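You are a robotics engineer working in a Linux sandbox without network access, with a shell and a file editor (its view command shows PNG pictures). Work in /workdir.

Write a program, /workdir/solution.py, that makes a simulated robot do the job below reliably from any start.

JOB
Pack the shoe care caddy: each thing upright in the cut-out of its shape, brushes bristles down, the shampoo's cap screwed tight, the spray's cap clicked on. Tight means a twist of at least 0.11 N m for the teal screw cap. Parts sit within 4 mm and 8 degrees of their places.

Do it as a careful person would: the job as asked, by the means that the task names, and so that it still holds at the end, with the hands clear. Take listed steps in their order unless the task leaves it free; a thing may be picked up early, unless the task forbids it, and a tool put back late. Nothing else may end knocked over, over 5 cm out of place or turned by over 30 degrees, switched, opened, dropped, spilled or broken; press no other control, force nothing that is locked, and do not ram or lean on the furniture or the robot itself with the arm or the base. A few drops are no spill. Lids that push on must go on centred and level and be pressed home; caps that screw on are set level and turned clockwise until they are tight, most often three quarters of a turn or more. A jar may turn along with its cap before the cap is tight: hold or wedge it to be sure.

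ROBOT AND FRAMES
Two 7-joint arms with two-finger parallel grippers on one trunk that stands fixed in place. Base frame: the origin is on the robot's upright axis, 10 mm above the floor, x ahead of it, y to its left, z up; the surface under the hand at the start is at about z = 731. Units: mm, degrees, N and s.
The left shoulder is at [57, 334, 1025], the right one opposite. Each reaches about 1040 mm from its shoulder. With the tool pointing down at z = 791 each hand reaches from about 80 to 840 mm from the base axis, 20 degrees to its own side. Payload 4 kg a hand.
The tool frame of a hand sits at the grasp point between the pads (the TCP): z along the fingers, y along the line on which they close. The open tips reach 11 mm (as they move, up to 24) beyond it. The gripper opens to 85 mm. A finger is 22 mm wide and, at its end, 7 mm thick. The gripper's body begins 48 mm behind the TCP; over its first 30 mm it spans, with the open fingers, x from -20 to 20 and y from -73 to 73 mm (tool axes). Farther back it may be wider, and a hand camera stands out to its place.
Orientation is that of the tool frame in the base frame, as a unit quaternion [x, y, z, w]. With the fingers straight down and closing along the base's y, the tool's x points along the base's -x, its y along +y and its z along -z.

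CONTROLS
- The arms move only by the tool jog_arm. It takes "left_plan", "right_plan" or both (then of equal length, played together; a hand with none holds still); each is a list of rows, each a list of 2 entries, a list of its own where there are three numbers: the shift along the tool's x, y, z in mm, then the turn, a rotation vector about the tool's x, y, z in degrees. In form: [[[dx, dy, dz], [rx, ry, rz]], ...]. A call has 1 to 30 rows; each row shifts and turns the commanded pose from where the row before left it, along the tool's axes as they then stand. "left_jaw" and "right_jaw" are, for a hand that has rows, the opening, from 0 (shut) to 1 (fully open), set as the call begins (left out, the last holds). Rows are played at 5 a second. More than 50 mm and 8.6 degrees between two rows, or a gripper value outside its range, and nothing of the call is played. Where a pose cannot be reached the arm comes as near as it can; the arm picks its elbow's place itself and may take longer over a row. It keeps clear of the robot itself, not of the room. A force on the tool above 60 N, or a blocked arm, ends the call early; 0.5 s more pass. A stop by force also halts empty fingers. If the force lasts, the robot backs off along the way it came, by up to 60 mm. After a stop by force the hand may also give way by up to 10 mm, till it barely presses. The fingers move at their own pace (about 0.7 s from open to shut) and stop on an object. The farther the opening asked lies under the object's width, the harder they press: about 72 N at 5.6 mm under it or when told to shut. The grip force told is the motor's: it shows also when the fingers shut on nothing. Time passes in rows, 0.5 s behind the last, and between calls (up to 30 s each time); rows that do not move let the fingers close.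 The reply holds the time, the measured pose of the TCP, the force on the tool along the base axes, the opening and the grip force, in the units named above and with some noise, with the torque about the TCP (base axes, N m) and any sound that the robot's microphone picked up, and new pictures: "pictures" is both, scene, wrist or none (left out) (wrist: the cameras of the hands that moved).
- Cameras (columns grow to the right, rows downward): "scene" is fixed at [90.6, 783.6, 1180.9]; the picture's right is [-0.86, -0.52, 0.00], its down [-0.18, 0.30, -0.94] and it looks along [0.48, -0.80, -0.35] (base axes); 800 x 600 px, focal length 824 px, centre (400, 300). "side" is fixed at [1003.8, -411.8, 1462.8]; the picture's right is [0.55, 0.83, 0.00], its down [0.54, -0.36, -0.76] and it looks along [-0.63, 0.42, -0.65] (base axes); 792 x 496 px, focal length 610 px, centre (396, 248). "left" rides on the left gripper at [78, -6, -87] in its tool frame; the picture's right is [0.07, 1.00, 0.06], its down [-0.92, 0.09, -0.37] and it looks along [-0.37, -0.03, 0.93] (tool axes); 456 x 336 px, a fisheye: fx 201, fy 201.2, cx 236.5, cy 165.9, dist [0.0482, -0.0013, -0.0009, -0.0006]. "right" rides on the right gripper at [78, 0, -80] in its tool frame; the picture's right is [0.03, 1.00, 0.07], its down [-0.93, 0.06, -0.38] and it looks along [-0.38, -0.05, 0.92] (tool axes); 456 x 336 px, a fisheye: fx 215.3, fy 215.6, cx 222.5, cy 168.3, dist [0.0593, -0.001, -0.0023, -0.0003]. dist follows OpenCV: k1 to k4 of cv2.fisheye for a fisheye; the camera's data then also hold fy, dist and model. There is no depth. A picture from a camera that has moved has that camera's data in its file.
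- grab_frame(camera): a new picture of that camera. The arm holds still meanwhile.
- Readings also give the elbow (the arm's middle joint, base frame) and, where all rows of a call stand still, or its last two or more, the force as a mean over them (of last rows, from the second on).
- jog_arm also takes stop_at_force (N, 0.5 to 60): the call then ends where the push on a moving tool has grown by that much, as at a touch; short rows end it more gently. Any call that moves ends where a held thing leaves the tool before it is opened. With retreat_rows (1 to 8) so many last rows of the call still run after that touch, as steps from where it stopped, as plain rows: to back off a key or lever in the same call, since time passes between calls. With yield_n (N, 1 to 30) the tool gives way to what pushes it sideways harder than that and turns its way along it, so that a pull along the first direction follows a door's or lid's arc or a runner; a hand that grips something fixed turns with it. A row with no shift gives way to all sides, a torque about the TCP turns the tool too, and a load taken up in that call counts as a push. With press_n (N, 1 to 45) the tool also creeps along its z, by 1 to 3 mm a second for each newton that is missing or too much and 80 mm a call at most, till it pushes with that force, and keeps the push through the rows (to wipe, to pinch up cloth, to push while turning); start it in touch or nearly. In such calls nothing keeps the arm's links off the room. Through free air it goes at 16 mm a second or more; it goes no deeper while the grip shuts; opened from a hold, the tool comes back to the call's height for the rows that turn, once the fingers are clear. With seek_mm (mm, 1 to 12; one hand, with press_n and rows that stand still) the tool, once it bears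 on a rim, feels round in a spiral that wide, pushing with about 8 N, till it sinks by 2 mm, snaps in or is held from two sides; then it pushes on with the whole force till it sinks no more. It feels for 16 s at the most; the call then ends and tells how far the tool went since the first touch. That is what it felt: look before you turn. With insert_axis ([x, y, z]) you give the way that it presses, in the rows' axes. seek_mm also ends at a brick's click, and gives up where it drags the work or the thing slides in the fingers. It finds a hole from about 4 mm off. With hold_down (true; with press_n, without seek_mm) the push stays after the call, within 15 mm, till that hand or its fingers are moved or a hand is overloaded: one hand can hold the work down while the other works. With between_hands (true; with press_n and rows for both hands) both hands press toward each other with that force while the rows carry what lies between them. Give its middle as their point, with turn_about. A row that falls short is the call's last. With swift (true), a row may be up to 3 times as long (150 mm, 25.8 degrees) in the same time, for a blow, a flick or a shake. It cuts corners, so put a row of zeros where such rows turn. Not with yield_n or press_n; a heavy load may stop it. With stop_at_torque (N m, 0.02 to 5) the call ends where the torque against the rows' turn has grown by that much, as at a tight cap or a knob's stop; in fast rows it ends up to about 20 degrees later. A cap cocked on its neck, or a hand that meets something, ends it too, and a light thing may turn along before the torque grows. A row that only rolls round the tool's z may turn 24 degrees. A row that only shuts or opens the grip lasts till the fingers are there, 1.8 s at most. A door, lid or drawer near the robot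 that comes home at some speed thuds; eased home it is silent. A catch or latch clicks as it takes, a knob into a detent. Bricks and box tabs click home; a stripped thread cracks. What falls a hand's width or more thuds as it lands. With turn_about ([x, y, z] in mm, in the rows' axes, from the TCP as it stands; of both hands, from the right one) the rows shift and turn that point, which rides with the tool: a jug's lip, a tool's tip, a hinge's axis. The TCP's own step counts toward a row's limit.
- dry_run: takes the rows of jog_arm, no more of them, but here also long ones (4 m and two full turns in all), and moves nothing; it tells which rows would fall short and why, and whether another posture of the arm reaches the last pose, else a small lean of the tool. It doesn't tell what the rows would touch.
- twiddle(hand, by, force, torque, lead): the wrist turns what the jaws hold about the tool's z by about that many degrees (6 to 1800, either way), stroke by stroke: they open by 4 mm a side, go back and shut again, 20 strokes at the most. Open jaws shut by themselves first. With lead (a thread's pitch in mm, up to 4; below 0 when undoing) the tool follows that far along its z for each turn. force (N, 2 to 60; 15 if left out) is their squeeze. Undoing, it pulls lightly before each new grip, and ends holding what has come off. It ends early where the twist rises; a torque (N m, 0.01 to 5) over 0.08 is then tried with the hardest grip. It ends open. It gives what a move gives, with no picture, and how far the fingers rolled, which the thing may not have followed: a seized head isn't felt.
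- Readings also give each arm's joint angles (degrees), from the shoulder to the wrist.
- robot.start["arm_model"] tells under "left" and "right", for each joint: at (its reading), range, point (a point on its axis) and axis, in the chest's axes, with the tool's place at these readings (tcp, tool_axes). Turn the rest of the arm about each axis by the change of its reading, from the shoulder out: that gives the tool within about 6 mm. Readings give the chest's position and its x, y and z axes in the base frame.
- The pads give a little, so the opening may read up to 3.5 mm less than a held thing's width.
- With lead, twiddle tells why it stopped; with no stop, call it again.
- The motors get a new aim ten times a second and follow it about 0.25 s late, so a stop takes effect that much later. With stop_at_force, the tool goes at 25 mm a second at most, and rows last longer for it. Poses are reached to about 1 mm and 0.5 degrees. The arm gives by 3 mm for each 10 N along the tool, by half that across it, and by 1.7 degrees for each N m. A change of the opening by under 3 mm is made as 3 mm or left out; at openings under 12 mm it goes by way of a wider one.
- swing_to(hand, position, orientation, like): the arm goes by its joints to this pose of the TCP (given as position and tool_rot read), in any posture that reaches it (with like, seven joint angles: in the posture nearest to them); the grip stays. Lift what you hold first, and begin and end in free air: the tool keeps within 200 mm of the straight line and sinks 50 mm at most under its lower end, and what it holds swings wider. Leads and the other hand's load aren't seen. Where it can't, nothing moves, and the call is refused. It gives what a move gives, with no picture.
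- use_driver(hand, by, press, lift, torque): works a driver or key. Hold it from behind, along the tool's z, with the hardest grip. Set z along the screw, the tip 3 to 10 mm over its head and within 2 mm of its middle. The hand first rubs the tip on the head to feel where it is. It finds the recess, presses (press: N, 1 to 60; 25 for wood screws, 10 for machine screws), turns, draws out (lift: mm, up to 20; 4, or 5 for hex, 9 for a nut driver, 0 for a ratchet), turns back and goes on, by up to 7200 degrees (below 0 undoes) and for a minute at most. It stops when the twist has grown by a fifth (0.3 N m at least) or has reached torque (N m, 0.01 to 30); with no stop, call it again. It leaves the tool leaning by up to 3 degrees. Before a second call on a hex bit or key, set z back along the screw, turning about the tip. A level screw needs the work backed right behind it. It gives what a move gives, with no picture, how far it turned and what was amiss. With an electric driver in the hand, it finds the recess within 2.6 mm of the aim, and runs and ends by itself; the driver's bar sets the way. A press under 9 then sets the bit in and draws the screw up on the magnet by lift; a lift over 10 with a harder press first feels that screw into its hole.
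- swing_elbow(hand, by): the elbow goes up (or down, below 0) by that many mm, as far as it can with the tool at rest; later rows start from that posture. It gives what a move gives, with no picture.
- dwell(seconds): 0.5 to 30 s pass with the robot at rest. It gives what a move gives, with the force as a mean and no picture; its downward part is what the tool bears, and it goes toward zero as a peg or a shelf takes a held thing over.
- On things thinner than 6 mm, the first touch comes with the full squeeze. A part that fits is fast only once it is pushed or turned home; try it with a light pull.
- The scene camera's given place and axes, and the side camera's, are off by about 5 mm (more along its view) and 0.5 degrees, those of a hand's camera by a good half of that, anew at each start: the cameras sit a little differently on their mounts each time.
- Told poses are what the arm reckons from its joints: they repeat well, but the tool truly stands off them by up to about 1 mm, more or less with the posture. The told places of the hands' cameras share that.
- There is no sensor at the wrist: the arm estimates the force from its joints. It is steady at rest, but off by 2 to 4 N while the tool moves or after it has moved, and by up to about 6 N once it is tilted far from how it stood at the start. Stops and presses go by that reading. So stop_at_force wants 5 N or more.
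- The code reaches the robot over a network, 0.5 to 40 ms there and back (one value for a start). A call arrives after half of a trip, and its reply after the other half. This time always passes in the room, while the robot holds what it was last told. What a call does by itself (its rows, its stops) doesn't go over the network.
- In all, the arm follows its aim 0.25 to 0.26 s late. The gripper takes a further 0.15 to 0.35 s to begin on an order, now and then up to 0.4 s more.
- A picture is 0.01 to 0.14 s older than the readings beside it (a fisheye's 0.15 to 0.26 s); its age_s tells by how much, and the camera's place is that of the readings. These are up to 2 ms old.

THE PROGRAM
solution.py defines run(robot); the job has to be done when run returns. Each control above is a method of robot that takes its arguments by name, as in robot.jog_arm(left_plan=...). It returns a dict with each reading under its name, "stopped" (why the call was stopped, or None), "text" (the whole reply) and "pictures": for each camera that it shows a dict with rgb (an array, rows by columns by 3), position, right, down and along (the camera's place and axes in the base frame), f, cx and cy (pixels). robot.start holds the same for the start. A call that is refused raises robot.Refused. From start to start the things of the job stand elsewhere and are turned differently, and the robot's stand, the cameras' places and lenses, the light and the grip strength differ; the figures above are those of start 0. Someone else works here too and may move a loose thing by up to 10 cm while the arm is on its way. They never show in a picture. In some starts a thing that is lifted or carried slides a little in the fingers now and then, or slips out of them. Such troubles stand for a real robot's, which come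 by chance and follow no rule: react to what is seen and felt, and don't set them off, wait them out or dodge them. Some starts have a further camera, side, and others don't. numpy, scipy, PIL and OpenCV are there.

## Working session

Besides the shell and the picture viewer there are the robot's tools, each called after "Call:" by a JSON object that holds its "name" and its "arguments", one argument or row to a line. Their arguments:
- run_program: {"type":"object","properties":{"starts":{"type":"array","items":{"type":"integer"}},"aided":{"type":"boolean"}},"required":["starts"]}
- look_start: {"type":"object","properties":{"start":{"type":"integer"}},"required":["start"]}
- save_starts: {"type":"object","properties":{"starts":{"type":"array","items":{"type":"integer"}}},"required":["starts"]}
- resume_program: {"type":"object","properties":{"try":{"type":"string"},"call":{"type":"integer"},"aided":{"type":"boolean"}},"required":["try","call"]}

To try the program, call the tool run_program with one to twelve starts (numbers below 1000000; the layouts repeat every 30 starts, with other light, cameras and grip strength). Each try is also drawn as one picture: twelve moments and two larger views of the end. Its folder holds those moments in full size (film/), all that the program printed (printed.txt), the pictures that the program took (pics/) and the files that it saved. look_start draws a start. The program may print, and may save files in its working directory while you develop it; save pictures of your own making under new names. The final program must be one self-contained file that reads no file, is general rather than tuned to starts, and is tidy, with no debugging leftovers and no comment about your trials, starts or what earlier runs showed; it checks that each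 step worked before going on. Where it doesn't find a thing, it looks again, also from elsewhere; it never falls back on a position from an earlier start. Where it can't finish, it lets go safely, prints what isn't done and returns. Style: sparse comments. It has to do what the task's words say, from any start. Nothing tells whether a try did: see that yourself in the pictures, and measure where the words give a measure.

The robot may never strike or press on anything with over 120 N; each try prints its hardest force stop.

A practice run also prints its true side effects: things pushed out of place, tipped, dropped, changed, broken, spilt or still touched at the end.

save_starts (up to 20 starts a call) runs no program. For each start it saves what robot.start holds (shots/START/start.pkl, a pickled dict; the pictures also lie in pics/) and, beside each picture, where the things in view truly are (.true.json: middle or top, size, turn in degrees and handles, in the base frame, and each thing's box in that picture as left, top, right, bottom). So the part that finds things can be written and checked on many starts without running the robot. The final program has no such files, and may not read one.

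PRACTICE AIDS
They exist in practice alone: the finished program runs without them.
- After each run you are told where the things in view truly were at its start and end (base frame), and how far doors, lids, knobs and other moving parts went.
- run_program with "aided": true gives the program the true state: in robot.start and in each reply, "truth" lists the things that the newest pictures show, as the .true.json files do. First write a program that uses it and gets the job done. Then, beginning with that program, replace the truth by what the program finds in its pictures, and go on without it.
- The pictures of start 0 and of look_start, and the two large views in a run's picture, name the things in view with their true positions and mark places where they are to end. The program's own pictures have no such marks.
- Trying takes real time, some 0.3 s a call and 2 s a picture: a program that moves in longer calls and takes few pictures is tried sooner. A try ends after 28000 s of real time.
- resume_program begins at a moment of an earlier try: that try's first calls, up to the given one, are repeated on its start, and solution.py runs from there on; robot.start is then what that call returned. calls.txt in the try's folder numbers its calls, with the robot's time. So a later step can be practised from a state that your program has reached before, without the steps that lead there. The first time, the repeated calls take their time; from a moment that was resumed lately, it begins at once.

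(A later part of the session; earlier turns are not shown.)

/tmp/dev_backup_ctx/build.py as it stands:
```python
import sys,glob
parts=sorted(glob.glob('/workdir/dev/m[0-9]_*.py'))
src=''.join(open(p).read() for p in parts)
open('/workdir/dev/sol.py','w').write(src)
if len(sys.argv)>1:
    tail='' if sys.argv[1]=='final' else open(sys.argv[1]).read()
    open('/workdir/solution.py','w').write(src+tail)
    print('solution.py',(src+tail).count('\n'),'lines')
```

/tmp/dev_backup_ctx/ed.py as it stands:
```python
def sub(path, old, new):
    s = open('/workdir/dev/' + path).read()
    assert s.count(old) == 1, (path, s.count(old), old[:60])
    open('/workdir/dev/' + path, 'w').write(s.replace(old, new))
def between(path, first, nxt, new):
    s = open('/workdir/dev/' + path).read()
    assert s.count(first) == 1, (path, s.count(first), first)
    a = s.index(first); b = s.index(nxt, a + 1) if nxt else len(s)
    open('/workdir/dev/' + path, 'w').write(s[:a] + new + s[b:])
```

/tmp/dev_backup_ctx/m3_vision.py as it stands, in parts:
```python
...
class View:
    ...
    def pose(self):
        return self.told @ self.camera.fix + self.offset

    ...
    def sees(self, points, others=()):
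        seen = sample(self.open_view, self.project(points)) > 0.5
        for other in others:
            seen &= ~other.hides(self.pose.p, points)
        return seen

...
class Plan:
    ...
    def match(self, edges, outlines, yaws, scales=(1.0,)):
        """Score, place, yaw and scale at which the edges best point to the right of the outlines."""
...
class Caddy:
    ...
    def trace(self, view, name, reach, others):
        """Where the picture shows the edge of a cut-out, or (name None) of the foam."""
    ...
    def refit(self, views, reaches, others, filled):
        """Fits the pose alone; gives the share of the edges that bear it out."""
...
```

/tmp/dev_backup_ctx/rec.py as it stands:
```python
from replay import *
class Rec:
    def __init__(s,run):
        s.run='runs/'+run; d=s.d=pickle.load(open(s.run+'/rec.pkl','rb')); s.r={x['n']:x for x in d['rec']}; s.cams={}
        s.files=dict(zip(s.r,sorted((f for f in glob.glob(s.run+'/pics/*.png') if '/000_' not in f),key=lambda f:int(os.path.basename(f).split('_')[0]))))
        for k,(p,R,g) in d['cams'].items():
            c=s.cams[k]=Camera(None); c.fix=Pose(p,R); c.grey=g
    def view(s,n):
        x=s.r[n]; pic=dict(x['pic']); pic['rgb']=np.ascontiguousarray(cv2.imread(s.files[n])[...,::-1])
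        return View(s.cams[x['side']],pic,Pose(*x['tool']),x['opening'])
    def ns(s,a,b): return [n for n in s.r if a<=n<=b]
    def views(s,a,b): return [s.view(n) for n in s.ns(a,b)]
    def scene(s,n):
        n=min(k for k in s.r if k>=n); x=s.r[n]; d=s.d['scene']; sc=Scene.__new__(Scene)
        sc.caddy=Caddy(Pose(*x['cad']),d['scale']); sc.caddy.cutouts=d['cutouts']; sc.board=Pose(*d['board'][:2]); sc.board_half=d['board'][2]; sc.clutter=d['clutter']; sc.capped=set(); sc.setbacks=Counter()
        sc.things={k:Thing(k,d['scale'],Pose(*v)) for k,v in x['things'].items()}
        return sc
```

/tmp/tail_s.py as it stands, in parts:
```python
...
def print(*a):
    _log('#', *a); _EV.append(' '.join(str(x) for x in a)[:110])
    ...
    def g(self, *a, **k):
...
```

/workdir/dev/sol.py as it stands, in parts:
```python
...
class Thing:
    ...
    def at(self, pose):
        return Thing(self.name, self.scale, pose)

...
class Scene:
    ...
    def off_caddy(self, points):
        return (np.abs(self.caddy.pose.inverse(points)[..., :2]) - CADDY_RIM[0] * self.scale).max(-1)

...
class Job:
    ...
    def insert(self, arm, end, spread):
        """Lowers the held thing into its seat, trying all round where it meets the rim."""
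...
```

Call:
{"name": "run_program", "arguments": {
  "starts": [22,3,5,8,9,12,14,16],
  "aided": true
}}

```text
start 22: the program ran to its end; ended at 1769 s after 895 calls; force stops 0; side effects: none; picture: runs/023_start22/film.png
truly, at the start (base frame, mm): shoe care caddy middle [652.0, -199.0, 688.0], turned -82.0 degrees; shoe shampoo bottle middle [649.0, 88.0, 721.0], turned -27.0 degrees; rain guard spray can middle [707.0, -402.0, 728.0], turned -113.0 degrees; whitener stick middle [655.0, -8.0, 711.0], turned 108.0 degrees; red lace packet middle [580.0, -554.0, 701.0], turned 62.0 degrees; long sole brush middle [603.0, -431.0, 691.0], turned -24.0 degrees; oval soft brush middle [746.0, 103.0, 691.0], turned -73.0 degrees; yellow suede eraser middle [462.0, -160.0, 690.0], turned -93.0 degrees; leather wax tin middle [465.0, -103.0, 689.0], turned 151.0 degrees; teal screw cap middle [779.0, -9.0, 683.0], turned -179.0 degrees; white spray cap middle [454.0, -326.0, 689.0], turned -97.0 degrees; dish soap flip lid middle [894.0, 192.0, 913.0], turned to 88.0 degrees (shut 0.0, open 150.0); green brush pot middle [793.0, 217.0, 705.0], turned 84.0 degrees; care kit work board middle [611.0, -206.0, 669.0], turned -96.0 degrees; red brush pot middle [786.0, 311.0, 705.0], turned 84.0 degrees
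truly, at the end (base frame, mm): shoe care caddy middle [652.0, -198.0, 688.0], turned -83.0 degrees; shoe shampoo bottle middle [688.0, -108.0, 732.0], turned -85.0 degrees; rain guard spray can middle [891.0, 1.0, 682.0], turned -128.0 degrees; whitener stick middle [705.0, -230.0, 722.0], turned 97.0 degrees; red lace packet middle [711.0, -283.0, 712.0], turned 97.0 degrees; long sole brush middle [596.0, -150.0, 702.0], turned -83.0 degrees; oval soft brush middle [643.0, -127.0, 702.0], turned -83.0 degrees; yellow suede eraser middle [649.0, -212.0, 702.0], turned -83.0 degrees; leather wax tin middle [628.0, -287.0, 700.0], turned 138.0 degrees; teal screw cap middle [688.0, -108.0, 776.0], turned -174.0 degrees; white spray cap middle [454.0, -326.0, 689.0], turned -97.0 degrees; care kit work board middle [611.0, -206.0, 669.0], turned -96.0 degrees
truly, parts that move: dish soap flip lid turns from 0 (shut) to 150 (open) degrees: 88 at the start, 88 to 88 on the way, 88 at the end; white left trainer tongue turns from 0 (shut) to 150 (open) degrees: 45.9 at the start, 45.9 to 45.9 on the way, 45.9 at the end
calls 895 t 1769 real 1598 cpu 143 | 169! wax tin slipped | ax tin gap 8*2 | ax tin gap 9 | ax tin gap 8 | ax tin gap 9*2 | ax tin gap 8 | ax tin gap 9 | ax tin gap 8 | ax tin gap 10 | ax tin gap 9 | ax tin gap 7 | ax tin gap 9 | ax tin gap 7 | ax tin gap 10 | ax tin gap 9 | ax tin gap 10 | ax tin gap 9 | 264! wax tin did not go into its place | ax tin gap 4 | twist 0.01 | twist 0.20 | heard: thud | 493! spray can slipped | 593! spray can was not found | 694! spray can was not found | 793! spray can was not found | 895! spray can was not found |                   ^^^^^^^^^^^^^^^^^^^^^^^^^^^^^^^^^^^^^^^
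RuntimeError: too many setbacks

start 3: the program ran to its end; ended at 982 s after 487 calls; force stops 0; side effects: none; picture: runs/023_start3/film.png
truly, at the start (base frame, mm): shoe care caddy middle [669.0, -21.0, 775.0], turned -87.0 degrees; shoe shampoo bottle middle [426.0, 217.0, 812.0], turned -104.0 degrees; rain guard spray can middle [704.0, -257.0, 820.0], turned -15.0 degrees; whitener stick middle [686.0, 177.0, 801.0], turned 101.0 degrees; red lace packet middle [495.0, -327.0, 789.0], turned -159.0 degrees; long sole brush middle [662.0, -400.0, 779.0], turned 156.0 degrees; oval soft brush middle [558.0, 339.0, 779.0], turned -87.0 degrees; yellow suede eraser middle [481.0, -169.0, 778.0], turned -147.0 degrees; leather wax tin middle [633.0, 163.0, 776.0], turned 155.0 degrees; teal screw cap middle [491.0, 126.0, 770.0], turned -167.0 degrees; white spray cap middle [541.0, -404.0, 776.0], turned -74.0 degrees; care kit work board middle [608.0, -23.0, 754.0], turned -87.0 degrees
truly, at the end (base frame, mm): shoe care caddy middle [668.0, 50.0, 775.0], turned -89.0 degrees; shoe shampoo bottle middle [721.0, 146.0, 824.0], turned -92.0 degrees; rain guard spray can middle [722.0, 70.0, 832.0], turned 124.0 degrees; whitener stick middle [723.0, 8.0, 813.0], turned 91.0 degrees; red lace packet middle [723.0, -52.0, 802.0], turned -179.0 degrees; long sole brush middle [611.0, 111.0, 791.0], turned 91.0 degrees; oval soft brush middle [667.0, 130.0, 791.0], turned -89.0 degrees; yellow suede eraser middle [665.0, 35.0, 790.0], turned -89.0 degrees; leather wax tin middle [631.0, -45.0, 788.0], turned 112.0 degrees; teal screw cap middle [721.0, 146.0, 873.0], turned -169.0 degrees; white spray cap middle [722.0,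 70.0, 882.0], turned 46.0 degrees; red brush pot middle [682.0, 556.0, 790.0], turned 95.0 degrees; green brush pot middle [767.0, 485.0, 790.0], turned 42.0 degrees; dish soap flip lid middle [873.0, 478.0, 1007.0], turned to 88.0 degrees (shut 0.0, open 150.0)
truly, parts that move: dish soap flip lid turns from 0 (shut) to 150 (open) degrees: 88 at the start, 88 to 88 on the way, 88 at the end; white left trainer tongue turns from 0 (shut) to 150 (open) degrees: 45.8 at the start, 45.8 to 45.8 on the way, 45.8 at the end
calls 487 t 982 real 963 cpu 41 | no shove | slid  brush 3 |  brush gap 17 |  brush gap 19 |  brush gap 5 | shoved [-4. 91.  0.] | 230! lace packet is no longer where it was | recover caddy True | 259! lace packet could not be brought over it | twist 0.19 | slid ay can 4 | press home | heard: snap | The caddy is packed and both caps are on.

start 5: the program ran to its end; ended at 1376 s after 1136 calls; force stops 0; side effects: none; picture: runs/023_start5/film.png
truly, at the start (base frame, mm): shoe care caddy middle [639.0, -22.0, 791.0], turned -85.0 degrees; shoe shampoo bottle middle [727.0, 335.0, 829.0], turned 48.0 degrees; rain guard spray can middle [751.0, -314.0, 837.0], turned -25.0 degrees; whitener stick middle [744.0, 288.0, 817.0], turned -98.0 degrees; red lace packet middle [459.0, -269.0, 806.0], turned -87.0 degrees; long sole brush middle [539.0, -245.0, 795.0], turned 125.0 degrees; oval soft brush middle [412.0, -28.0, 795.0], turned -90.0 degrees; yellow suede eraser middle [435.0, 130.0, 794.0], turned -25.0 degrees; leather wax tin middle [562.0, 236.0, 792.0], turned -115.0 degrees; teal screw cap middle [605.0, 336.0, 785.0], turned -146.0 degrees; white spray cap middle [419.0, -156.0, 792.0], turned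 93.0 degrees; care kit work board middle [587.0, -17.0, 769.0], turned -88.0 degrees; red brush pot middle [648.0, 585.0, 811.0], turned 74.0 degrees; dish soap flip lid middle [846.0, 546.0, 1042.0], turned to 88.0 degrees (shut 0.0, open 150.0); green brush pot middle [745.0, 516.0, 811.0], turned 85.0 degrees; dish soap bottle middle [866.0, 533.0, 892.0], turned 147.0 degrees
truly, at the end (base frame, mm): shoe care caddy middle [638.0, 23.0, 791.0], turned -86.0 degrees; shoe shampoo bottle middle [727.0, 335.0, 829.0], turned 48.0 degrees; rain guard spray can middle [751.0, -314.0, 837.0], turned -25.0 degrees; whitener stick middle [744.0, 288.0, 817.0], turned -98.0 degrees; red lace packet middle [459.0, -269.0, 806.0], turned -87.0 degrees; long sole brush middle [539.0, -245.0, 795.0], turned 125.0 degrees; oval soft brush middle [629.0, 114.0, 817.0], turned -91.0 degrees; yellow suede eraser middle [485.0, -21.0, 794.0], turned -90.0 degrees; leather wax tin middle [562.0, 236.0, 792.0], turned -115.0 degrees; teal screw cap middle [605.0, 336.0, 785.0], turned -146.0 degrees; white spray cap middle [420.0, -156.0, 792.0], turned 93.0 degrees; care kit work board middle [587.0, -17.0, 769.0], turned -88.0 degrees; white left trainer tongue middle [971.0, -63.0, 913.0], turned to 45.9 degrees (shut 0.0, open 150.0); white left trainer middle [1003.0, -67.0, 848.0], turned -174.0 degrees
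truly, parts that move: dish soap flip lid turns from 0 (shut) to 150 (open) degrees: 88 at the start, 88 to 88 on the way, 88 at the end; white left trainer tongue turns from 0 (shut) to 150 (open) degrees: 45.9 at the start, 45.9 to 45.9 on the way, 45.9 at the end
calls 1136 t 1376 real 1531 cpu 51 | shoved [-6. 66.  0.] | eraser gap 15 | eraser gap 14 | eraser gap 15 | eraser gap 14*3 | eraser gap 15*6 | eraser gap 14*4 | eraser gap 15 | eraser gap 14 | 143! eraser did not go into its place | eraser gap 15*11 | eraser gap 14*3 | eraser gap 15 | eraser gap 14*2 | eraser gap 15 | 244! eraser did not go into its place | slid eraser 2 | eraser gap 16*6 | slid eraser 1 | eraser gap 17*6 | slid eraser 3 | eraser gap 15*2 | eraser gap 14*4 | 347! eraser did not go into its place | slid eraser 0 | eraser gap 14*6 | eraser gap 15*2 | eraser gap 14 | eraser gap 15*4 | eraser gap 14 | eraser gap 15 | eraser gap 14 | eraser gap 15*2 | 450! eraser did not go into its place | eraser gap 15*11 | eraser gap 14*7 | 552! eraser did not go into its place | eraser gap 15*16 | eraser gap 14 | eraser gap 15 | 653! eraser did not go into its place | eraser gap 15*10 | eraser gap 14*8 | 754! eraser did not

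start 8: the program ran to its end; ended at 1568 s after 1257 calls; force stops 0; side effects: kit wax is still touched; picture: runs/023_start8/film.png
truly, at the start (base frame, mm): shoe care caddy middle [698.0, -73.0, 696.0], turned -97.0 degrees; shoe shampoo bottle middle [699.0, 192.0, 729.0], turned 106.0 degrees; rain guard spray can middle [549.0, -407.0, 736.0], turned -150.0 degrees; whitener stick middle [788.0, 128.0, 719.0], turned -53.0 degrees; red lace packet middle [761.0, -273.0, 709.0], turned -45.0 degrees; long sole brush middle [541.0, -260.0, 699.0], turned 35.0 degrees; oval soft brush middle [582.0, 139.0, 699.0], turned 139.0 degrees; yellow suede eraser middle [499.0, 110.0, 698.0], turned -152.0 degrees; leather wax tin middle [506.0, 11.0, 697.0], turned 147.0 degrees; teal screw cap middle [589.0, 221.0, 691.0], turned -1.0 degrees; white spray cap middle [654.0, -403.0, 697.0], turned -89.0 degrees; red brush pot middle [758.0, 479.0, 714.0], turned 90.0 degrees; green brush pot middle [801.0, 373.0, 714.0], turned 50.0 degrees; dish soap flip lid middle [888.0, 379.0, 920.0], turned to 88.0 degrees (shut 0.0, open 150.0); care kit work board middle [645.0, -57.0, 677.0], turned -90.0 degrees; dish soap bottle middle [901.0, 394.0, 787.0], turned -129.0 degrees
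truly, at the end (base frame, mm): shoe care caddy middle [708.0, -23.0, 696.0], turned -98.0 degrees; shoe shampoo bottle middle [699.0, 193.0, 729.0], turned 106.0 degrees; rain guard spray can middle [549.0, -406.0, 736.0], turned -150.0 degrees; whitener stick middle [789.0, 128.0, 719.0], turned -53.0 degrees; red lace packet middle [761.0, -273.0, 709.0], turned -45.0 degrees; long sole brush middle [583.0, -289.0, 699.0], turned 90.0 degrees; oval soft brush middle [719.0, 47.0, 710.0], turned -99.0 degrees; yellow suede eraser middle [701.0, -36.0, 710.0], turned -98.0 degrees; leather wax tin middle [655.0, -151.0, 731.0], turned 123.0 degrees; teal screw cap middle [589.0, 221.0, 691.0], turned -1.0 degrees; white spray cap middle [654.0, -403.0, 697.0], turned -89.0 degrees; care kit work board middle [645.0, -57.0, 677.0], turned -90.0 degrees; white left trainer tongue middle [976.0, -105.0, 803.0], turned to 45.9 degrees (shut 0.0, open 150.0); white left trainer middle [1004.0, -109.0, 746.0], turned -175.0 degrees; red brush pot middle [758.0, 479.0, 714.0], turned 90.0 degrees; olive towel middle [1031.0, -352.0, 708.0], its own corners [[875.0, -432.0, 700.0], [857.0, -295.0, 684.0], [882.0, -297.0, 709.0], [871.0, -431.0, 710.0]], 16% lying open
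truly, parts that move: dish soap flip lid turns from 0 (shut) to 150 (open) degrees: 88 at the start, 88 to 88 on the way, 88 at the end; white left trainer tongue turns from 0 (shut) to 150 (open) degrees: 45.9 at the start, 45.9 to 45.9 on the way, 45.9 at the end
calls 1257 t 1568 real 1621 cpu 35 | eraser gap 11 |  brush gap 10 | shoved [ 8. 65.  0.] |  brush gap 13*18 | 221! sole brush did not go into its place | 239! sole brush is no longer where it was |  brush gap 13*12 |  brush gap 12*6 | 344! sole brush did not go into its place |  brush gap 14*6 |  brush gap 13*12 | 445! sole brush did not go into its place | 446! sole brush slipped |  brush gap 14*6 |  brush gap 13*2 |  brush gap 14 |  brush gap 13 |  brush gap 14 |  brush gap 13*7 | 542! sole brush did not go into its place |  brush gap 14*6 |  brush gap 13 |  brush gap 14 |  brush gap 13*10 | 643! sole brush did not go into its place |  brush gap 14*6 |  brush gap 13*8 |  brush gap 12*3 |  brush gap 13 | 744! sole brush did not go into its place | ax tin gap 16*4 | ax tin gap 15 | ax tin gap 16 | ax tin gap 15*12 | 847! wax tin did not go into its place | ax tin gap 15*12 | ax tin gap 14 | ax tin gap 15*4 | ax tin gap 14

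start 9: the program ran to its end; ended at 1783 s after 830 calls; force stops 0; side effects: none; picture: runs/023_start9/film.png
truly, at the start (base frame, mm): shoe care caddy middle [648.0, -210.0, 794.0], turned 82.0 degrees; shoe shampoo bottle middle [625.0, 47.0, 832.0], turned 165.0 degrees; rain guard spray can middle [534.0, -544.0, 840.0], turned 107.0 degrees; whitener stick middle [542.0, 110.0, 820.0], turned 1.0 degrees; red lace packet middle [492.0, -365.0, 808.0], turned -8.0 degrees; long sole brush middle [421.0, -565.0, 798.0], turned -167.0 degrees; oval soft brush middle [429.0, 28.0, 798.0], turned -133.0 degrees; yellow suede eraser middle [530.0, 36.0, 797.0], turned 65.0 degrees; leather wax tin middle [561.0, 240.0, 795.0], turned -53.0 degrees; teal screw cap middle [456.0, 181.0, 788.0], turned -15.0 degrees; white spray cap middle [724.0, -530.0, 795.0], turned -51.0 degrees; care kit work board middle [573.0, -156.0, 772.0], turned -91.0 degrees; green brush pot middle [709.0, 333.0, 813.0], turned 45.0 degrees; dish soap flip lid middle [837.0, 297.0, 1070.0], turned to 88.0 degrees (shut 0.0, open 150.0)
truly, at the end (base frame, mm): shoe care caddy middle [641.0, -280.0, 794.0], turned 84.0 degrees; shoe shampoo bottle middle [576.0, -372.0, 845.0], turned 83.0 degrees; rain guard spray can middle [584.0, -293.0, 853.0], turned 162.0 degrees; whitener stick middle [590.0, -230.0, 833.0], turned 24.0 degrees; red lace packet middle [597.0, -168.0, 821.0], turned -6.0 degrees; long sole brush middle [693.0, -349.0, 811.0], turned -96.0 degrees; oval soft brush middle [633.0, -362.0, 811.0], turned -96.0 degrees; yellow suede eraser middle [647.0, -265.0, 810.0], turned 85.0 degrees; leather wax tin middle [691.0, -187.0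, 808.0], turned -44.0 degrees; teal screw cap middle [576.0, -372.0, 895.0], turned -8.0 degrees; white spray cap middle [589.0, -223.0, 862.0], turned -26.0 degrees; green brush pot middle [709.0, 333.0, 813.0], turned 45.0 degrees; dish soap flip lid middle [837.0, 297.0, 1070.0], turned to 88.0 degrees (shut 0.0, open 150.0); dish soap bottle middle [854.0, 316.0, 907.0], turned -133.0 degrees; red brush pot middle [690.0, 459.0, 813.0], turned 69.0 degrees; care kit work board middle [573.0, -156.0, 772.0], turned -91.0 degrees
truly, parts that move: dish soap flip lid turns from 0 (shut) to 150 (open) degrees: 88 at the start, 88 to 88 on the way, 88 at the end; white left trainer tongue turns from 0 (shut) to 150 (open) degrees: 45.9 at the start, 45.9 to 45.9 on the way, 45.9 at the end
calls 830 t 1783 real 1604 cpu 156 |  brush gap 13*3 |  brush gap 12*3 |  brush gap 11 |  brush gap 12 | no shove | ax tin gap 3 | twist 0.44 | shoved [-13. -90.  -0.] | ay cap gap -13 | 458! spray cap was not found | 551! fingers met something on their way to ov | 630! spray can was not found | 727! spray can was not found | 830! spray can was not found |                   ^^^^^^^^^^^^^^^^^^^^^^^^^^^^^^^^^^^^^^^
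RuntimeError: too many setbacks

start 12: the program ran to its end; ended at 3076 s after 1472 calls; force stops 0; side effects: none; picture: runs/023_start12/film.png
truly, at the start (base frame, mm): shoe care caddy middle [684.0, -152.0, 792.0], turned -88.0 degrees; shoe shampoo bottle middle [473.0, -177.0, 830.0], turned -17.0 degrees; rain guard spray can middle [664.0, -544.0, 838.0], turned -28.0 degrees; whitener stick middle [792.0, 89.0, 818.0], turned 71.0 degrees; red lace packet middle [767.0, -444.0, 807.0], turned -109.0 degrees; long sole brush middle [615.0, -366.0, 796.0], turned -155.0 degrees; oval soft brush middle [605.0, 182.0, 796.0], turned -34.0 degrees; yellow suede eraser middle [436.0, -380.0, 795.0], turned 48.0 degrees; leather wax tin middle [603.0, 97.0, 793.0], turned 178.0 degrees; teal screw cap middle [451.0, 119.0, 787.0], turned 77.0 degrees; white spray cap middle [510.0, -443.0, 793.0], turned 4.0 degrees; care kit work board middle [617.0, -141.0, 771.0], turned -92.0 degrees
truly, at the end (base frame, mm): shoe care caddy middle [686.0, -152.0, 792.0], turned -88.0 degrees; shoe shampoo bottle middle [737.0, -54.0, 842.0], turned -91.0 degrees; rain guard spray can middle [741.0, -132.0, 850.0], turned -10.0 degrees; whitener stick middle [742.0, -195.0, 831.0], turned 92.0 degrees; red lace packet middle [744.0, -256.0, 819.0], turned 2.0 degrees; long sole brush middle [628.0, -92.0, 809.0], turned -88.0 degrees; oval soft brush middle [683.0, -70.0, 809.0], turned -88.0 degrees; yellow suede eraser middle [682.0, -167.0, 808.0], turned -88.0 degrees; leather wax tin middle [649.0, -250.0, 806.0], turned -180.0 degrees; teal screw cap middle [737.0, -54.0, 892.0], turned -44.0 degrees; white spray cap middle [741.0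, -132.0, 901.0], turned -69.0 degrees
truly, parts that move: white left trainer tongue turns from 0 (shut) to 150 (open) degrees: 45.9 at the start, 45.7 to 45.9 on the way, 45.7 at the end; dish soap flip lid turns from 0 (shut) to 150 (open) degrees: 88 at the start, 88 to 88 on the way, 88 at the end
calls 1472 t 3076 real 2841 cpu 273 | eraser gap 13 | twist -0.01 | twist 0.01 | twist 0.02*2 | twist 0.43 | 391! spray can slipped | 471! spray can is no longer where it was | 578! spray can is no longer where it was | 688! fingers met something on their way to sp | 797! fingers met something on their way to sp | 907! fingers met something on their way to sp | 1016! fingers met something on their way to sp | 1136! fingers met something on their way to sp | 1245! fingers met something on their way to sp | heard: thud | 1274! spray can slipped | ay can gap 15 | ay can gap 14 | ay can gap 16 | 1391! spray cap slipped | press home | heard: snap | The caddy is packed and both caps are on.

start 14: the program ran to its end; ended at 934 s after 462 calls; force stops 0; side effects: none; picture: runs/023_start14/film.png
truly, at the start (base frame, mm): shoe care caddy middle [568.0, -74.0, 770.0], turned -76.0 degrees; shoe shampoo bottle middle [639.0, 169.0, 807.0], turned 32.0 degrees; rain guard spray can middle [617.0, -459.0, 814.0], turned 103.0 degrees; whitener stick middle [518.0, 141.0, 795.0], turned 26.0 degrees; red lace packet middle [435.0, -135.0, 784.0], turned 117.0 degrees; long sole brush middle [356.0, -180.0, 774.0], turned -88.0 degrees; oval soft brush middle [572.0, 244.0, 774.0], turned -90.0 degrees; yellow suede eraser middle [374.0, -57.0, 773.0], turned 109.0 degrees; leather wax tin middle [395.0, -313.0, 771.0], turned 32.0 degrees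; teal screw cap middle [322.0, 42.0, 764.0], turned 44.0 degrees; white spray cap middle [681.0, -305.0, 771.0], turned -17.0 degrees; care kit work board middle [510.0, -96.0, 749.0], turned -84.0 degrees; white left trainer tongue middle [881.0, -112.0, 890.0], turned to 45.9 degrees (shut 0.0, open 150.0); green brush pot middle [605.0, 410.0, 783.0], turned 96.0 degrees
truly, at the end (base frame, mm): shoe care caddy middle [568.0, -74.0, 770.0], turned -76.0 degrees; shoe shampoo bottle middle [597.0, 31.0, 819.0], turned 105.0 degrees; rain guard spray can middle [617.0, -459.0, 814.0], turned 103.0 degrees; whitener stick middle [630.0, -103.0, 808.0], turned 44.0 degrees; red lace packet middle [645.0, -161.0, 796.0], turned 104.0 degrees; long sole brush middle [499.0, -28.0, 786.0], turned -76.0 degrees; oval soft brush middle [549.0, 4.0, 786.0], turned -75.0 degrees; yellow suede eraser middle [568.0, -88.0, 785.0], turned -76.0 degrees; leather wax tin middle [554.0, -176.0, 783.0], turned 31.0 degrees; teal screw cap middle [524.0, -20.0, 806.0], turned 87.0 degrees; white spray cap middle [681.0, -305.0, 771.0], turned -17.0 degrees; care kit work board middle [510.0, -96.0, 749.0], turned -84.0 degrees; red brush pot middle [529.0, 487.0, 783.0], turned 118.0 degrees; green brush pot middle [605.0, 410.0, 783.0], turned 96.0 degrees; dish soap bottle middle [723.0, 412.0, 867.0], turned -117.0 degrees
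truly, parts that move: white left trainer tongue turns from 0 (shut) to 150 (open) degrees: 45.9 at the start, 45.9 to 45.9 on the way, 45.9 at the end; dish soap flip lid turns from 0 (shut) to 150 (open) degrees: 88 at the start, 88 to 88 on the way, 88 at the end
calls 462 t 934 real 789 cpu 33 | slid packet 5 | 284! screw cap slipped | 316! screw cap was not found | 374! screw cap was not found | 405! screw cap was not found | 462! screw cap was not found |                   ^^^^^^^^^^^^^^^^^^^^^^^^^^^^^^^^^^^^^^^
RuntimeError: too many setbacks

start 16: the program ran to its end; ended at 1359 s after 699 calls; force stops 0; side effects: none; picture: runs/023_start16/film.png
truly, at the start (base frame, mm): shoe care caddy middle [704.0, -34.0, 718.0], turned -103.0 degrees; shoe shampoo bottle middle [514.0, 58.0, 752.0], turned 115.0 degrees; rain guard spray can middle [514.0, -394.0, 759.0], turned -103.0 degrees; whitener stick middle [666.0, 144.0, 742.0], turned -58.0 degrees; red lace packet middle [628.0, -389.0, 731.0], turned -70.0 degrees; long sole brush middle [664.0, -258.0, 721.0], turned 117.0 degrees; oval soft brush middle [798.0, 279.0, 721.0], turned -174.0 degrees; yellow suede eraser middle [535.0, 141.0, 721.0], turned 109.0 degrees; leather wax tin middle [516.0, -188.0, 719.0], turned -121.0 degrees; teal screw cap middle [612.0, 302.0, 713.0], turned 145.0 degrees; white spray cap middle [811.0, -277.0, 719.0], turned 35.0 degrees; care kit work board middle [648.0, -50.0, 698.0], turned -90.0 degrees; red brush pot middle [728.0, 475.0, 731.0], turned 118.0 degrees
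truly, at the end (base frame, mm): shoe care caddy middle [704.0, -34.0, 718.0], turned -103.0 degrees; shoe shampoo bottle middle [772.0, 41.0, 764.0], turned 75.0 degrees; rain guard spray can middle [757.0, -28.0, 771.0], turned -64.0 degrees; whitener stick middle [743.0, -85.0, 753.0], turned -163.0 degrees; red lace packet middle [731.0, -139.0, 743.0], turned -13.0 degrees; long sole brush middle [666.0, 33.0, 733.0], turned 77.0 degrees; oval soft brush middle [720.0, 39.0, 733.0], turned 77.0 degrees; yellow suede eraser middle [697.0, -46.0, 732.0], turned -103.0 degrees; leather wax tin middle [649.0, -112.0, 730.0], turned -131.0 degrees; teal screw cap middle [772.0, 41.0, 809.0], turned 99.0 degrees; white spray cap middle [757.0, -28.0, 818.0], turned 82.0 degrees; red brush pot middle [728.0, 475.0, 731.0], turned 118.0 degrees
truly, parts that move: white left trainer tongue turns from 0 (shut) to 150 (open) degrees: 45.9 at the start, 45.9 to 45.9 on the way, 45.9 at the end; dish soap flip lid turns from 0 (shut) to 150 (open) degrees: 88 at the start, 88 to 88 on the way, 88 at the end
calls 699 t 1359 real 1280 cpu 86 | 192! whitener stick slipped |  stick gap 11 | twist 0.07 | twist 0.30 | 411! spray can slipped | make_room spray can | heard: snap | The caddy is packed and both caps are on.
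```

```bash
cd /workdir; sed -n '/^class Caddy/,$p' dev/m3_vision.py; grep -h "refit" runs/023_start5/log.txt | head -12; grep -h "refit" runs/023_start8/log.txt | sed -n 5,14p;  grep -h "refit" runs/023_start9/log.txt | tail -12
```

```text
class Caddy:
    """The pose is that of the middle of the foam's top; cut-outs are nominal (x, y, play, yaw) in it."""

    def __init__(self, pose, scale):
        self.pose, self.scale, self.cutouts = pose, scale, {}

    @property
    def foot(self):
        return self.pose.p[2] - FOAM_TOP * self.scale

    def seat(self, name):
        x, y, _, yaw = self.cutouts[name]
        return self.pose @ Pose(np.array([x, y, CUT_FLOOR - FOAM_TOP]) * self.scale, rz(yaw))

    def hides(self, eye, points):
        """Whether the way from the eye to these points passes down through the caddy's top."""
        eye, points = self.pose.inverse(eye), self.pose.inverse(points)
        through = eye + (points - eye) * (eye[2] / np.maximum(eye[2] - points[:, 2:], 1e-9))
        return (points[:, 2] < 0) & (np.abs(through[:, :2]) < CADDY_RIM[0] * self.scale).all(1)

    def find_cutouts(self, views):
        plan = Plan(Pose(self.pose.p, self.pose.R * self.scale), (256, 168), 1.0)
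        edges, scores = plan.mean_edges(views, 0.02), []
        for name in sorted(KINDS.keys() - HOSTS.keys()):
            kind = KINDS[name]
            score, place, yaw, _ = plan.match(edges, [grown(kind.outline, CUT_PLAY)], range(0, kind.symmetry or 1, 15))
            self.cutouts[name] = np.array([*place, CUT_PLAY, yaw])
            scores.append(score)
        return min(scores)

    def balance(self, views):
        """Takes each camera's idea of grey from the foam."""
        points = self.pose(at_height(rim_points(grown(CADDY_FOAM, -7), 5.0)[0], 0) * self.scale)
        for camera in {view.camera for view in views}:
            pixels = [sample(view.rgb, view.project(points[view.sees(points)])) for view in views if view.camera is camera]
            camera.grey = np.median(np.concatenate(pixels), axis=0)

    def trace(self, view, name, reach, others):
        """Where the picture shows the edge of a cut-out, or (name None) of the foam."""
        if name is None:
            points, normals = rim_points(CADDY_FOAM, 5.0)
            frame, tint = self.pose, np.array([0.5, -0.5, -1.0], np.float32)
        else:
            points, normals = rim_points(grown(KINDS[name].outline, self.cutouts[name][2]), 3.0)
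            frame, tint = self.seat(name), np.full(3, 1 / 3, np.float32)
        points = at_height(frame(at_height(points, 0) * self.scale), self.pose.p[2])
        normals = at_height(normals, 0) @ frame.R.T
        if name is None:
            points[dot(normals, points - view.pose.p) < 0, 2] += (RIM_TOP - FOAM_TOP) * self.scale
        across = unit(np.cross(np.cross(normals, UP), points - view.pose.p))
        pixels, offsets, span = view.profiles(points, across, reach)
        light = sample(view.light, pixels)
        strength = slope(light @ tint)
        offset, merit = best_peak(strength, strength / (light.mean((1, 2))[:, None] + 0.003), offsets)
        weights = np.clip(merit / 0.25 - 0.15, 0, 1) * view.sees(points, others)
        return points, across, offset * span, weights, span

    def refit(self, views, reaches, others, filled):
        """Fits the pose alone; gives the share of the edges that bear it out."""
        for reach in reaches:
            found = [self.trace(view, name, reach, others) for view in views for name in [None, *self.cutouts]
                     if name not in filled]
            points, across, misses, weights, span = map(np.concatenate, zip(*found))
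            rows = rigid_rows(points, across, self.pose.p)[:, [0, 1, 2, 5]]
            step = robust_step(rows, misses, weights, span * max(0.3, reach / 5), np.eye(4), np.zeros(4))
            self.pose = Pose(self.pose.p + step[:3], rz(step[3]) @ self.pose.R)
        return weights[np.abs(misses) < 0.5 * span + 0.2].sum() / max(weights.sum(), 40)

    def calibrate(self, views, reaches):
        """Fits the caddy, its cut-outs and the seats of the cameras to the pictures together."""
        cameras = list(dict.fromkeys(view.camera for view in views))
        sizes = {'caddy': 5, **dict.fromkeys(self.cutouts, 3), **dict.fromkeys(cameras, 6), **dict.fromkeys(views, 3)}
        ends = np.cumsum(list(sizes.values()))
        part = {key: slice(end - size, end) for (key, size), end in zip(sizes.items(), ends)}
        for reach in reaches:
            found = []
            for view, name in product(views, [None, *self.cutouts]):
                points, across, misses, weights, span = self.trace(view, name, reach, ())
                rows = np.zeros((len(points), ends[-1]))
                rows[:, :4] = rigid_rows(points, across, self.pose.p)[:, [0, 1, 2, 5]]
                rows[:, 4] = dot(across, points - self.pose.p) / 100
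                if name:
                    rows[:, part[name]] = np.c_[across @ self.pose.R[:, :2], norm(across[:, :2])] * self.scale
                rows[:, part[view.camera]] = -rigid_rows(view.pose.inverse(points), across @ view.pose.R, 0)
                rows[:, part[view]] = -across
                found.append((rows, misses, weights, span * max(0.3, reach / 5)))
            stiffness, strayed = np.full(ends[-1], 0.05), np.zeros(ends[-1])
            for camera in cameras:
                stiffness[part[camera]] = [1, 1, 0.5, 10, 10, 10]
                strayed[part[camera]] = [*camera.fix.p, *turn_of(camera.fix.R)]
            for view in views:
                stiffness[part[view]], strayed[part[view]] = 10, view.offset
            rows, misses, weights, spreads = map(np.concatenate, zip(*found))
            step = robust_step(rows, misses, weights, spreads, np.diag(stiffness), -stiffness * strayed)
            self.pose = Pose(self.pose.p + step[:3], rz(step[3]) @ self.pose.R)
            self.scale *= 1 + step[4] / 100
            for name, cutout in self.cutouts.items():
                cutout[:3] += step[part[name]]
            for camera in cameras:
                camera.fix = camera.fix @ Pose(step[part[camera]][:3], turn(step[part[camera]][3:]))
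            for view in views:
                view.offset = view.offset + step[part[view]]
        return weights[np.abs(misses) < 2 * spreads].sum() / max(weights.sum(), 100)
  67  153.8 < refit 0.94 n 1 [639.84 -21.16 804.16] yaw 93.79
  93  180.4 < refit 0.89 n 1 [640.42 -21.01 803.89] yaw 93.90
 119  206.7 < refit 0.87 n 1 [640.55 -21.03 804.13] yaw 93.87
 168  270.4 < refit 0.92 n 1 [640.18 -21.15 804.09] yaw 93.84
 194  296.8 < refit 0.93 n 1 [640.53 -21.16 804.1 ] yaw 93.91
 220  323.1 < refit 0.88 n 1 [640.38 -21.1  804.19] yaw 93.95
 271  391.9 < refit 0.97 n 1 [640.03 -21.21 803.54] yaw 93.93
 297  417.0 < refit 0.96 n 1 [641.02 -21.27 804.31] yaw 93.95
 323  440.8 < refit 0.96 n 1 [641.13 -20.77 804.21] yaw 93.95
 374  501.5 < refit 0.91 n 1 [640.83 -20.82 804.79] yaw 93.88
 400  527.9 < refit 0.88 n 1 [640.39 -19.64 804.36] yaw 93.94
 426  554.3 < refit 0.90 n 1 [640.64 -19.4  804.36] yaw 93.94
 142  280.0 < refit 0.90 n 1 [699.49 -72.73 708.09] yaw 81.44
 145  282.8 < refit 0.89 n 1 [699.14 -72.44 707.62] yaw 81.42
 171  308.9 < refit 0.86 n 1 [699.44 -72.76 707.49] yaw 81.41
 197  335.3 < refit 0.90 n 1 [699.41 -72.92 707.35] yaw 81.41
 268  451.5 < refit 0.91 n 1 [699.27 -73.12 706.67] yaw 81.34
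 294  478.6 < refit 0.90 n 1 [700.01 -72.78 707.07] yaw 81.44
 320  504.7 < refit 0.92 n 1 [699.92 -72.54 707.49] yaw 81.45
 369  570.9 < refit 0.91 n 1 [699.24 -72.78 707.  ] yaw 81.39
 395  597.1 < refit 0.91 n 1 [699.82 -72.65 707.71] yaw 81.41
 421  623.9 < refit 0.92 n 1 [699.96 -72.63 707.74] yaw 81.42
 607 1270.6 < refit 0.94 n 1 [ 647.58 -207.59  807.36] yaw 84.28
 630 1324.8 < refit 0.87 n 3 [ 648.38 -207.31  807.21] yaw 84.26
 637 1343.9 < refit 0.79 n 3 [ 647.88 -207.97  807.65] yaw 84.56
 643 1360.1 < refit 0.85 n 3 [ 647.99 -208.48  807.09] yaw 84.27
 656 1392.2 < refit 0.90 n 1 [ 647.57 -209.42  807.41] yaw 84.36
 683 1452.6 < refit 0.92 n 1 [ 647.72 -207.99  807.33] yaw 84.30
 711 1515.6 < refit 0.90 n 1 [ 647.75 -209.09  807.37] yaw 84.25
 737 1574.4 < refit 0.86 n 3 [ 648.55 -208.51  807.26] yaw 84.27
 743 1590.6 < refit 0.87 n 3 [ 648.16 -208.64  807.32] yaw 84.23
 756 1622.3 < refit 0.94 n 1 [ 648.62 -208.21  807.87] yaw 84.24
 785 1688.0 < refit 0.89 n 1 [ 647.59 -208.45  806.98] yaw 84.29
 814 1751.1 < refit 0.91 n 1 [ 647.39 -208.77  807.17] yaw 84.31
```

```bash
cd /workdir/dev; export OMP_NUM_THREADS=1 OPENBLAS_NUM_THREADS=1; python - <<'EOF'
from ed import *
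sub('m3_vision.py',"""        weights = np.clip(merit / 0.25 - 0.15, 0, 1) * view.sees(points, others)
        return points, across, offset * span, weights, span
""","""        seen = view.sees(points, others)
        return points, across, offset * span, np.clip(merit / 0.25 - 0.15, 0, 1) * seen, seen, span
""")
sub('m3_vision.py','''gives the share of the edges that bear it out."""''','''gives the share of the edges in view that bear it out, in the worse direction."""''')
sub('m3_vision.py',"points, across, misses, weights, span = map(np.concatenate, zip(*found))\n            rows = rigid","points, across, misses, weights, seen, span = map(np.concatenate, zip(*found))\n            rows = rigid")
sub('m3_vision.py',"""        return weights[np.abs(misses) < 0.5 * span + 0.2].sum() / max(weights.sum(), 40)
""","""        sway = (across @ self.pose.R[:, :2]) ** 2
        borne_out = (weights > 0.2) & (np.abs(misses) < 0.5 * span + 0.2)
        return (borne_out @ sway / np.maximum(seen @ sway, 12)).min()
""")
sub('m3_vision.py',"points, across, misses, weights, span = self.trace(view, name, reach, ())","points, across, misses, weights, _, span = self.trace(view, name, reach, ())")
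EOF
cd ..; python dev/build.py; cat > dev/t_refit.py <<'EOF'
import sys,re,copy; sys.path.insert(0,'/workdir/dev')
from offline import *
from rec import Rec
rng=np.random.default_rng(0)
def score(sc,views,held,shift=np.zeros(3)):
    cad=copy.copy(sc.caddy); things=[]
    filled={t.name for t in sc.things.values() if sc.off_caddy(t.centre)<0 and t.name!=held}
    for t in sc.things.values(): things.append(t.at(t.pose+shift) if t.name in filled else t)
    cad.pose=cad.pose+shift
    return cad.refit(views,(3,2,1.5),things,filled)
for run in sys.argv[1:]:
    r=Rec(run); good=[];bad=[]
    for l in open(f'runs/{run}/log.txt'):
        m=re.match(r' *(\d+) .*< refit ([\d.]+) n (\d)',l)
        if not m: continue
        n,k=int(m[1]),int(m[3]); views=[r.view(i) for i in r.ns(0,n)[-k:]]; sc=r.scene(n); held=r.r[n]['hold'] and r.r[n]['hold'][0]
        good.append((round(float(score(sc,views,held)),2),n))
        for j in range(3):
            sh=sc.caddy.pose.R[:,j%2]*rng.choice([-1,1])*rng.uniform(8,100)
            bad.append(round(float(score(sc,views,held,sh)),2))
        if len(good)>24: break
    print(run,len(good),'good',sorted(good)[:4],'med',np.median([g[0] for g in good]),'max',max(good),'| shifted',sorted(bad)[-3:])
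EOF
ls runs | grep -E "^02[01]" | tr '\n' ' '; (python dev/t_refit.py $(ls runs | grep -E "^020") > /tmp/a.txt &  python dev/t_refit.py 023_start5 023_start8 023_start9 023_start12 023_start14 023_start16 $(ls runs | grep -E "^021") > /tmp/b.txt; wait); cat /tmp/a.txt /tmp/b.txt
```

```text
020_start13 020_start14 020_start15 020_start18 020_start20 020_start21 020_start22 020_start23 020_start24 020_start26 020_start7 020_start9 021_start0 021_start11 021_start20 021_start25 021_start27 021_start28 021_start29 021_start8 020_start13 23 good [(0.86, 219), (0.87, 64), (0.88, 281), (0.91, 232)] med 0.96 max (1.0, 355) | shifted [0.18, 0.18, 0.24]
020_start14 23 good [(0.66, 105), (0.71, 168), (0.72, 138), (0.72, 201)] med 0.87 max (0.97, 492) | shifted [0.12, 0.12, 0.13]
020_start15 23 good [(0.63, 108), (0.66, 75), (0.79, 358), (0.82, 232)] med 0.9 max (0.97, 347) | shifted [0.15, 0.18, 0.21]
020_start18 23 good [(0.54, 424), (0.7, 293), (0.72, 178), (0.73, 228)] med 0.79 max (0.95, 400) | shifted [0.17, 0.17, 0.18]
020_start20 23 good [(0.72, 155), (0.86, 401), (0.87, 247), (0.88, 355)] med 0.93 max (0.98, 217) | shifted [0.18, 0.18, 0.2]
020_start21 23 good [(0.55, 398), (0.62, 380), (0.65, 73), (0.65, 311)] med 0.83 max (0.98, 299) | shifted [0.18, 0.21, 0.23]
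020_start22 23 good [(0.72, 167), (0.78, 374), (0.85, 112), (0.86, 67)] med 0.94 max (1.0, 392) | shifted [0.12, 0.18, 0.2]
020_start23 23 good [(0.61, 453), (0.78, 287), (0.79, 275), (0.82, 434)] med 0.94 max (0.99, 212) | shifted [0.12, 0.13, 0.14]
020_start24 23 good [(0.76, 246), (0.82, 77), (0.82, 183), (0.84, 426)] med 0.97 max (0.99, 129) | shifted [0.16, 0.21, 0.3]
020_start26 25 good [(0.01, 547), (0.01, 547), (0.05, 545), (0.76, 79)] med 0.9 max (0.98, 595) | shifted [0.2, 0.26, 0.69]
020_start7 23 good [(0.67, 210), (0.78, 76), (0.78, 168), (0.79, 63)] med 0.85 max (0.98, 423) | shifted [0.14, 0.17, 0.26]
020_start9 24 good [(0.6, 124), (0.61, 150), (0.66, 105), (0.71, 325)] med 0.865 max (1.0, 442) | shifted [0.13, 0.16, 0.25]
023_start5 25 good [(0.0, 271), (0.01, 119), (0.01, 168), (0.01, 194)] med 0.02 max (0.09, 629) | shifted [0.16, 0.9, 0.93]
023_start8 25 good [(0.03, 268), (0.03, 369), (0.03, 797), (0.04, 421)] med 0.1 max (0.97, 82) | shifted [0.87, 0.92, 0.93]
023_start9 25 good [(0.0, 424), (0.03, 426), (0.03, 466), (0.04, 438)] med 0.75 max (1.0, 253) | shifted [0.21, 0.21, 0.25]
023_start12 25 good [(0.7, 163), (0.72, 100), (0.72, 267), (0.75, 80)] med 0.83 max (1.0, 225) | shifted [0.15, 0.19, 0.2]
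023_start14 25 good [(0.67, 326), (0.68, 73), (0.78, 309), (0.8, 168)] med 0.9 max (0.99, 413) | shifted [0.14, 0.15, 0.15]
023_start16 25 good [(0.56, 418), (0.7, 444), (0.71, 424), (0.81, 106)] med 0.9 max (0.98, 277) | shifted [0.18, 0.18, 0.2]
021_start0 23 good [(0.74, 542), (0.78, 377), (0.8, 388), (0.9, 408)] med 0.96 max (0.99, 513) | shifted [0.13, 0.14, 0.14]
021_start11 24 good [(0.52, 289), (0.66, 323), (0.69, 506), (0.8, 386)] med 0.93 max (1.0, 291) | shifted [0.16, 0.2, 0.21]
021_start20 23 good [(0.7, 177), (0.72, 277), (0.79, 195), (0.85, 409)] med 0.94 max (1.0, 326) | shifted [0.16, 0.17, 0.18]
021_start25 23 good [(0.69, 482), (0.73, 456), (0.76, 408), (0.78, 360)] med 0.9 max (1.0, 484) | shifted [0.11, 0.12, 0.15]
021_start27 23 good [(0.4, 469), (0.68, 140), (0.69, 357), (0.74, 338)] med 0.88 max (1.0, 524) | shifted [0.13, 0.14, 0.31]
021_start28 15 good [(0.54, 124), (0.67, 160), (0.67, 333), (0.7, 179)] med 0.82 max (0.99, 305) | shifted [0.12, 0.14, 0.15]
021_start29 23 good [(0.65, 149), (0.74, 440), (0.76, 137), (0.82, 409)] med 0.92 max (1.0, 428) | shifted [0.22, 0.23, 0.57]
021_start8 23 good [(0.16, 525), (0.85, 594), (0.85, 622), (0.86, 246)] med 0.94 max (1.0, 215) | shifted [0.11, 0.12, 0.2]
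```

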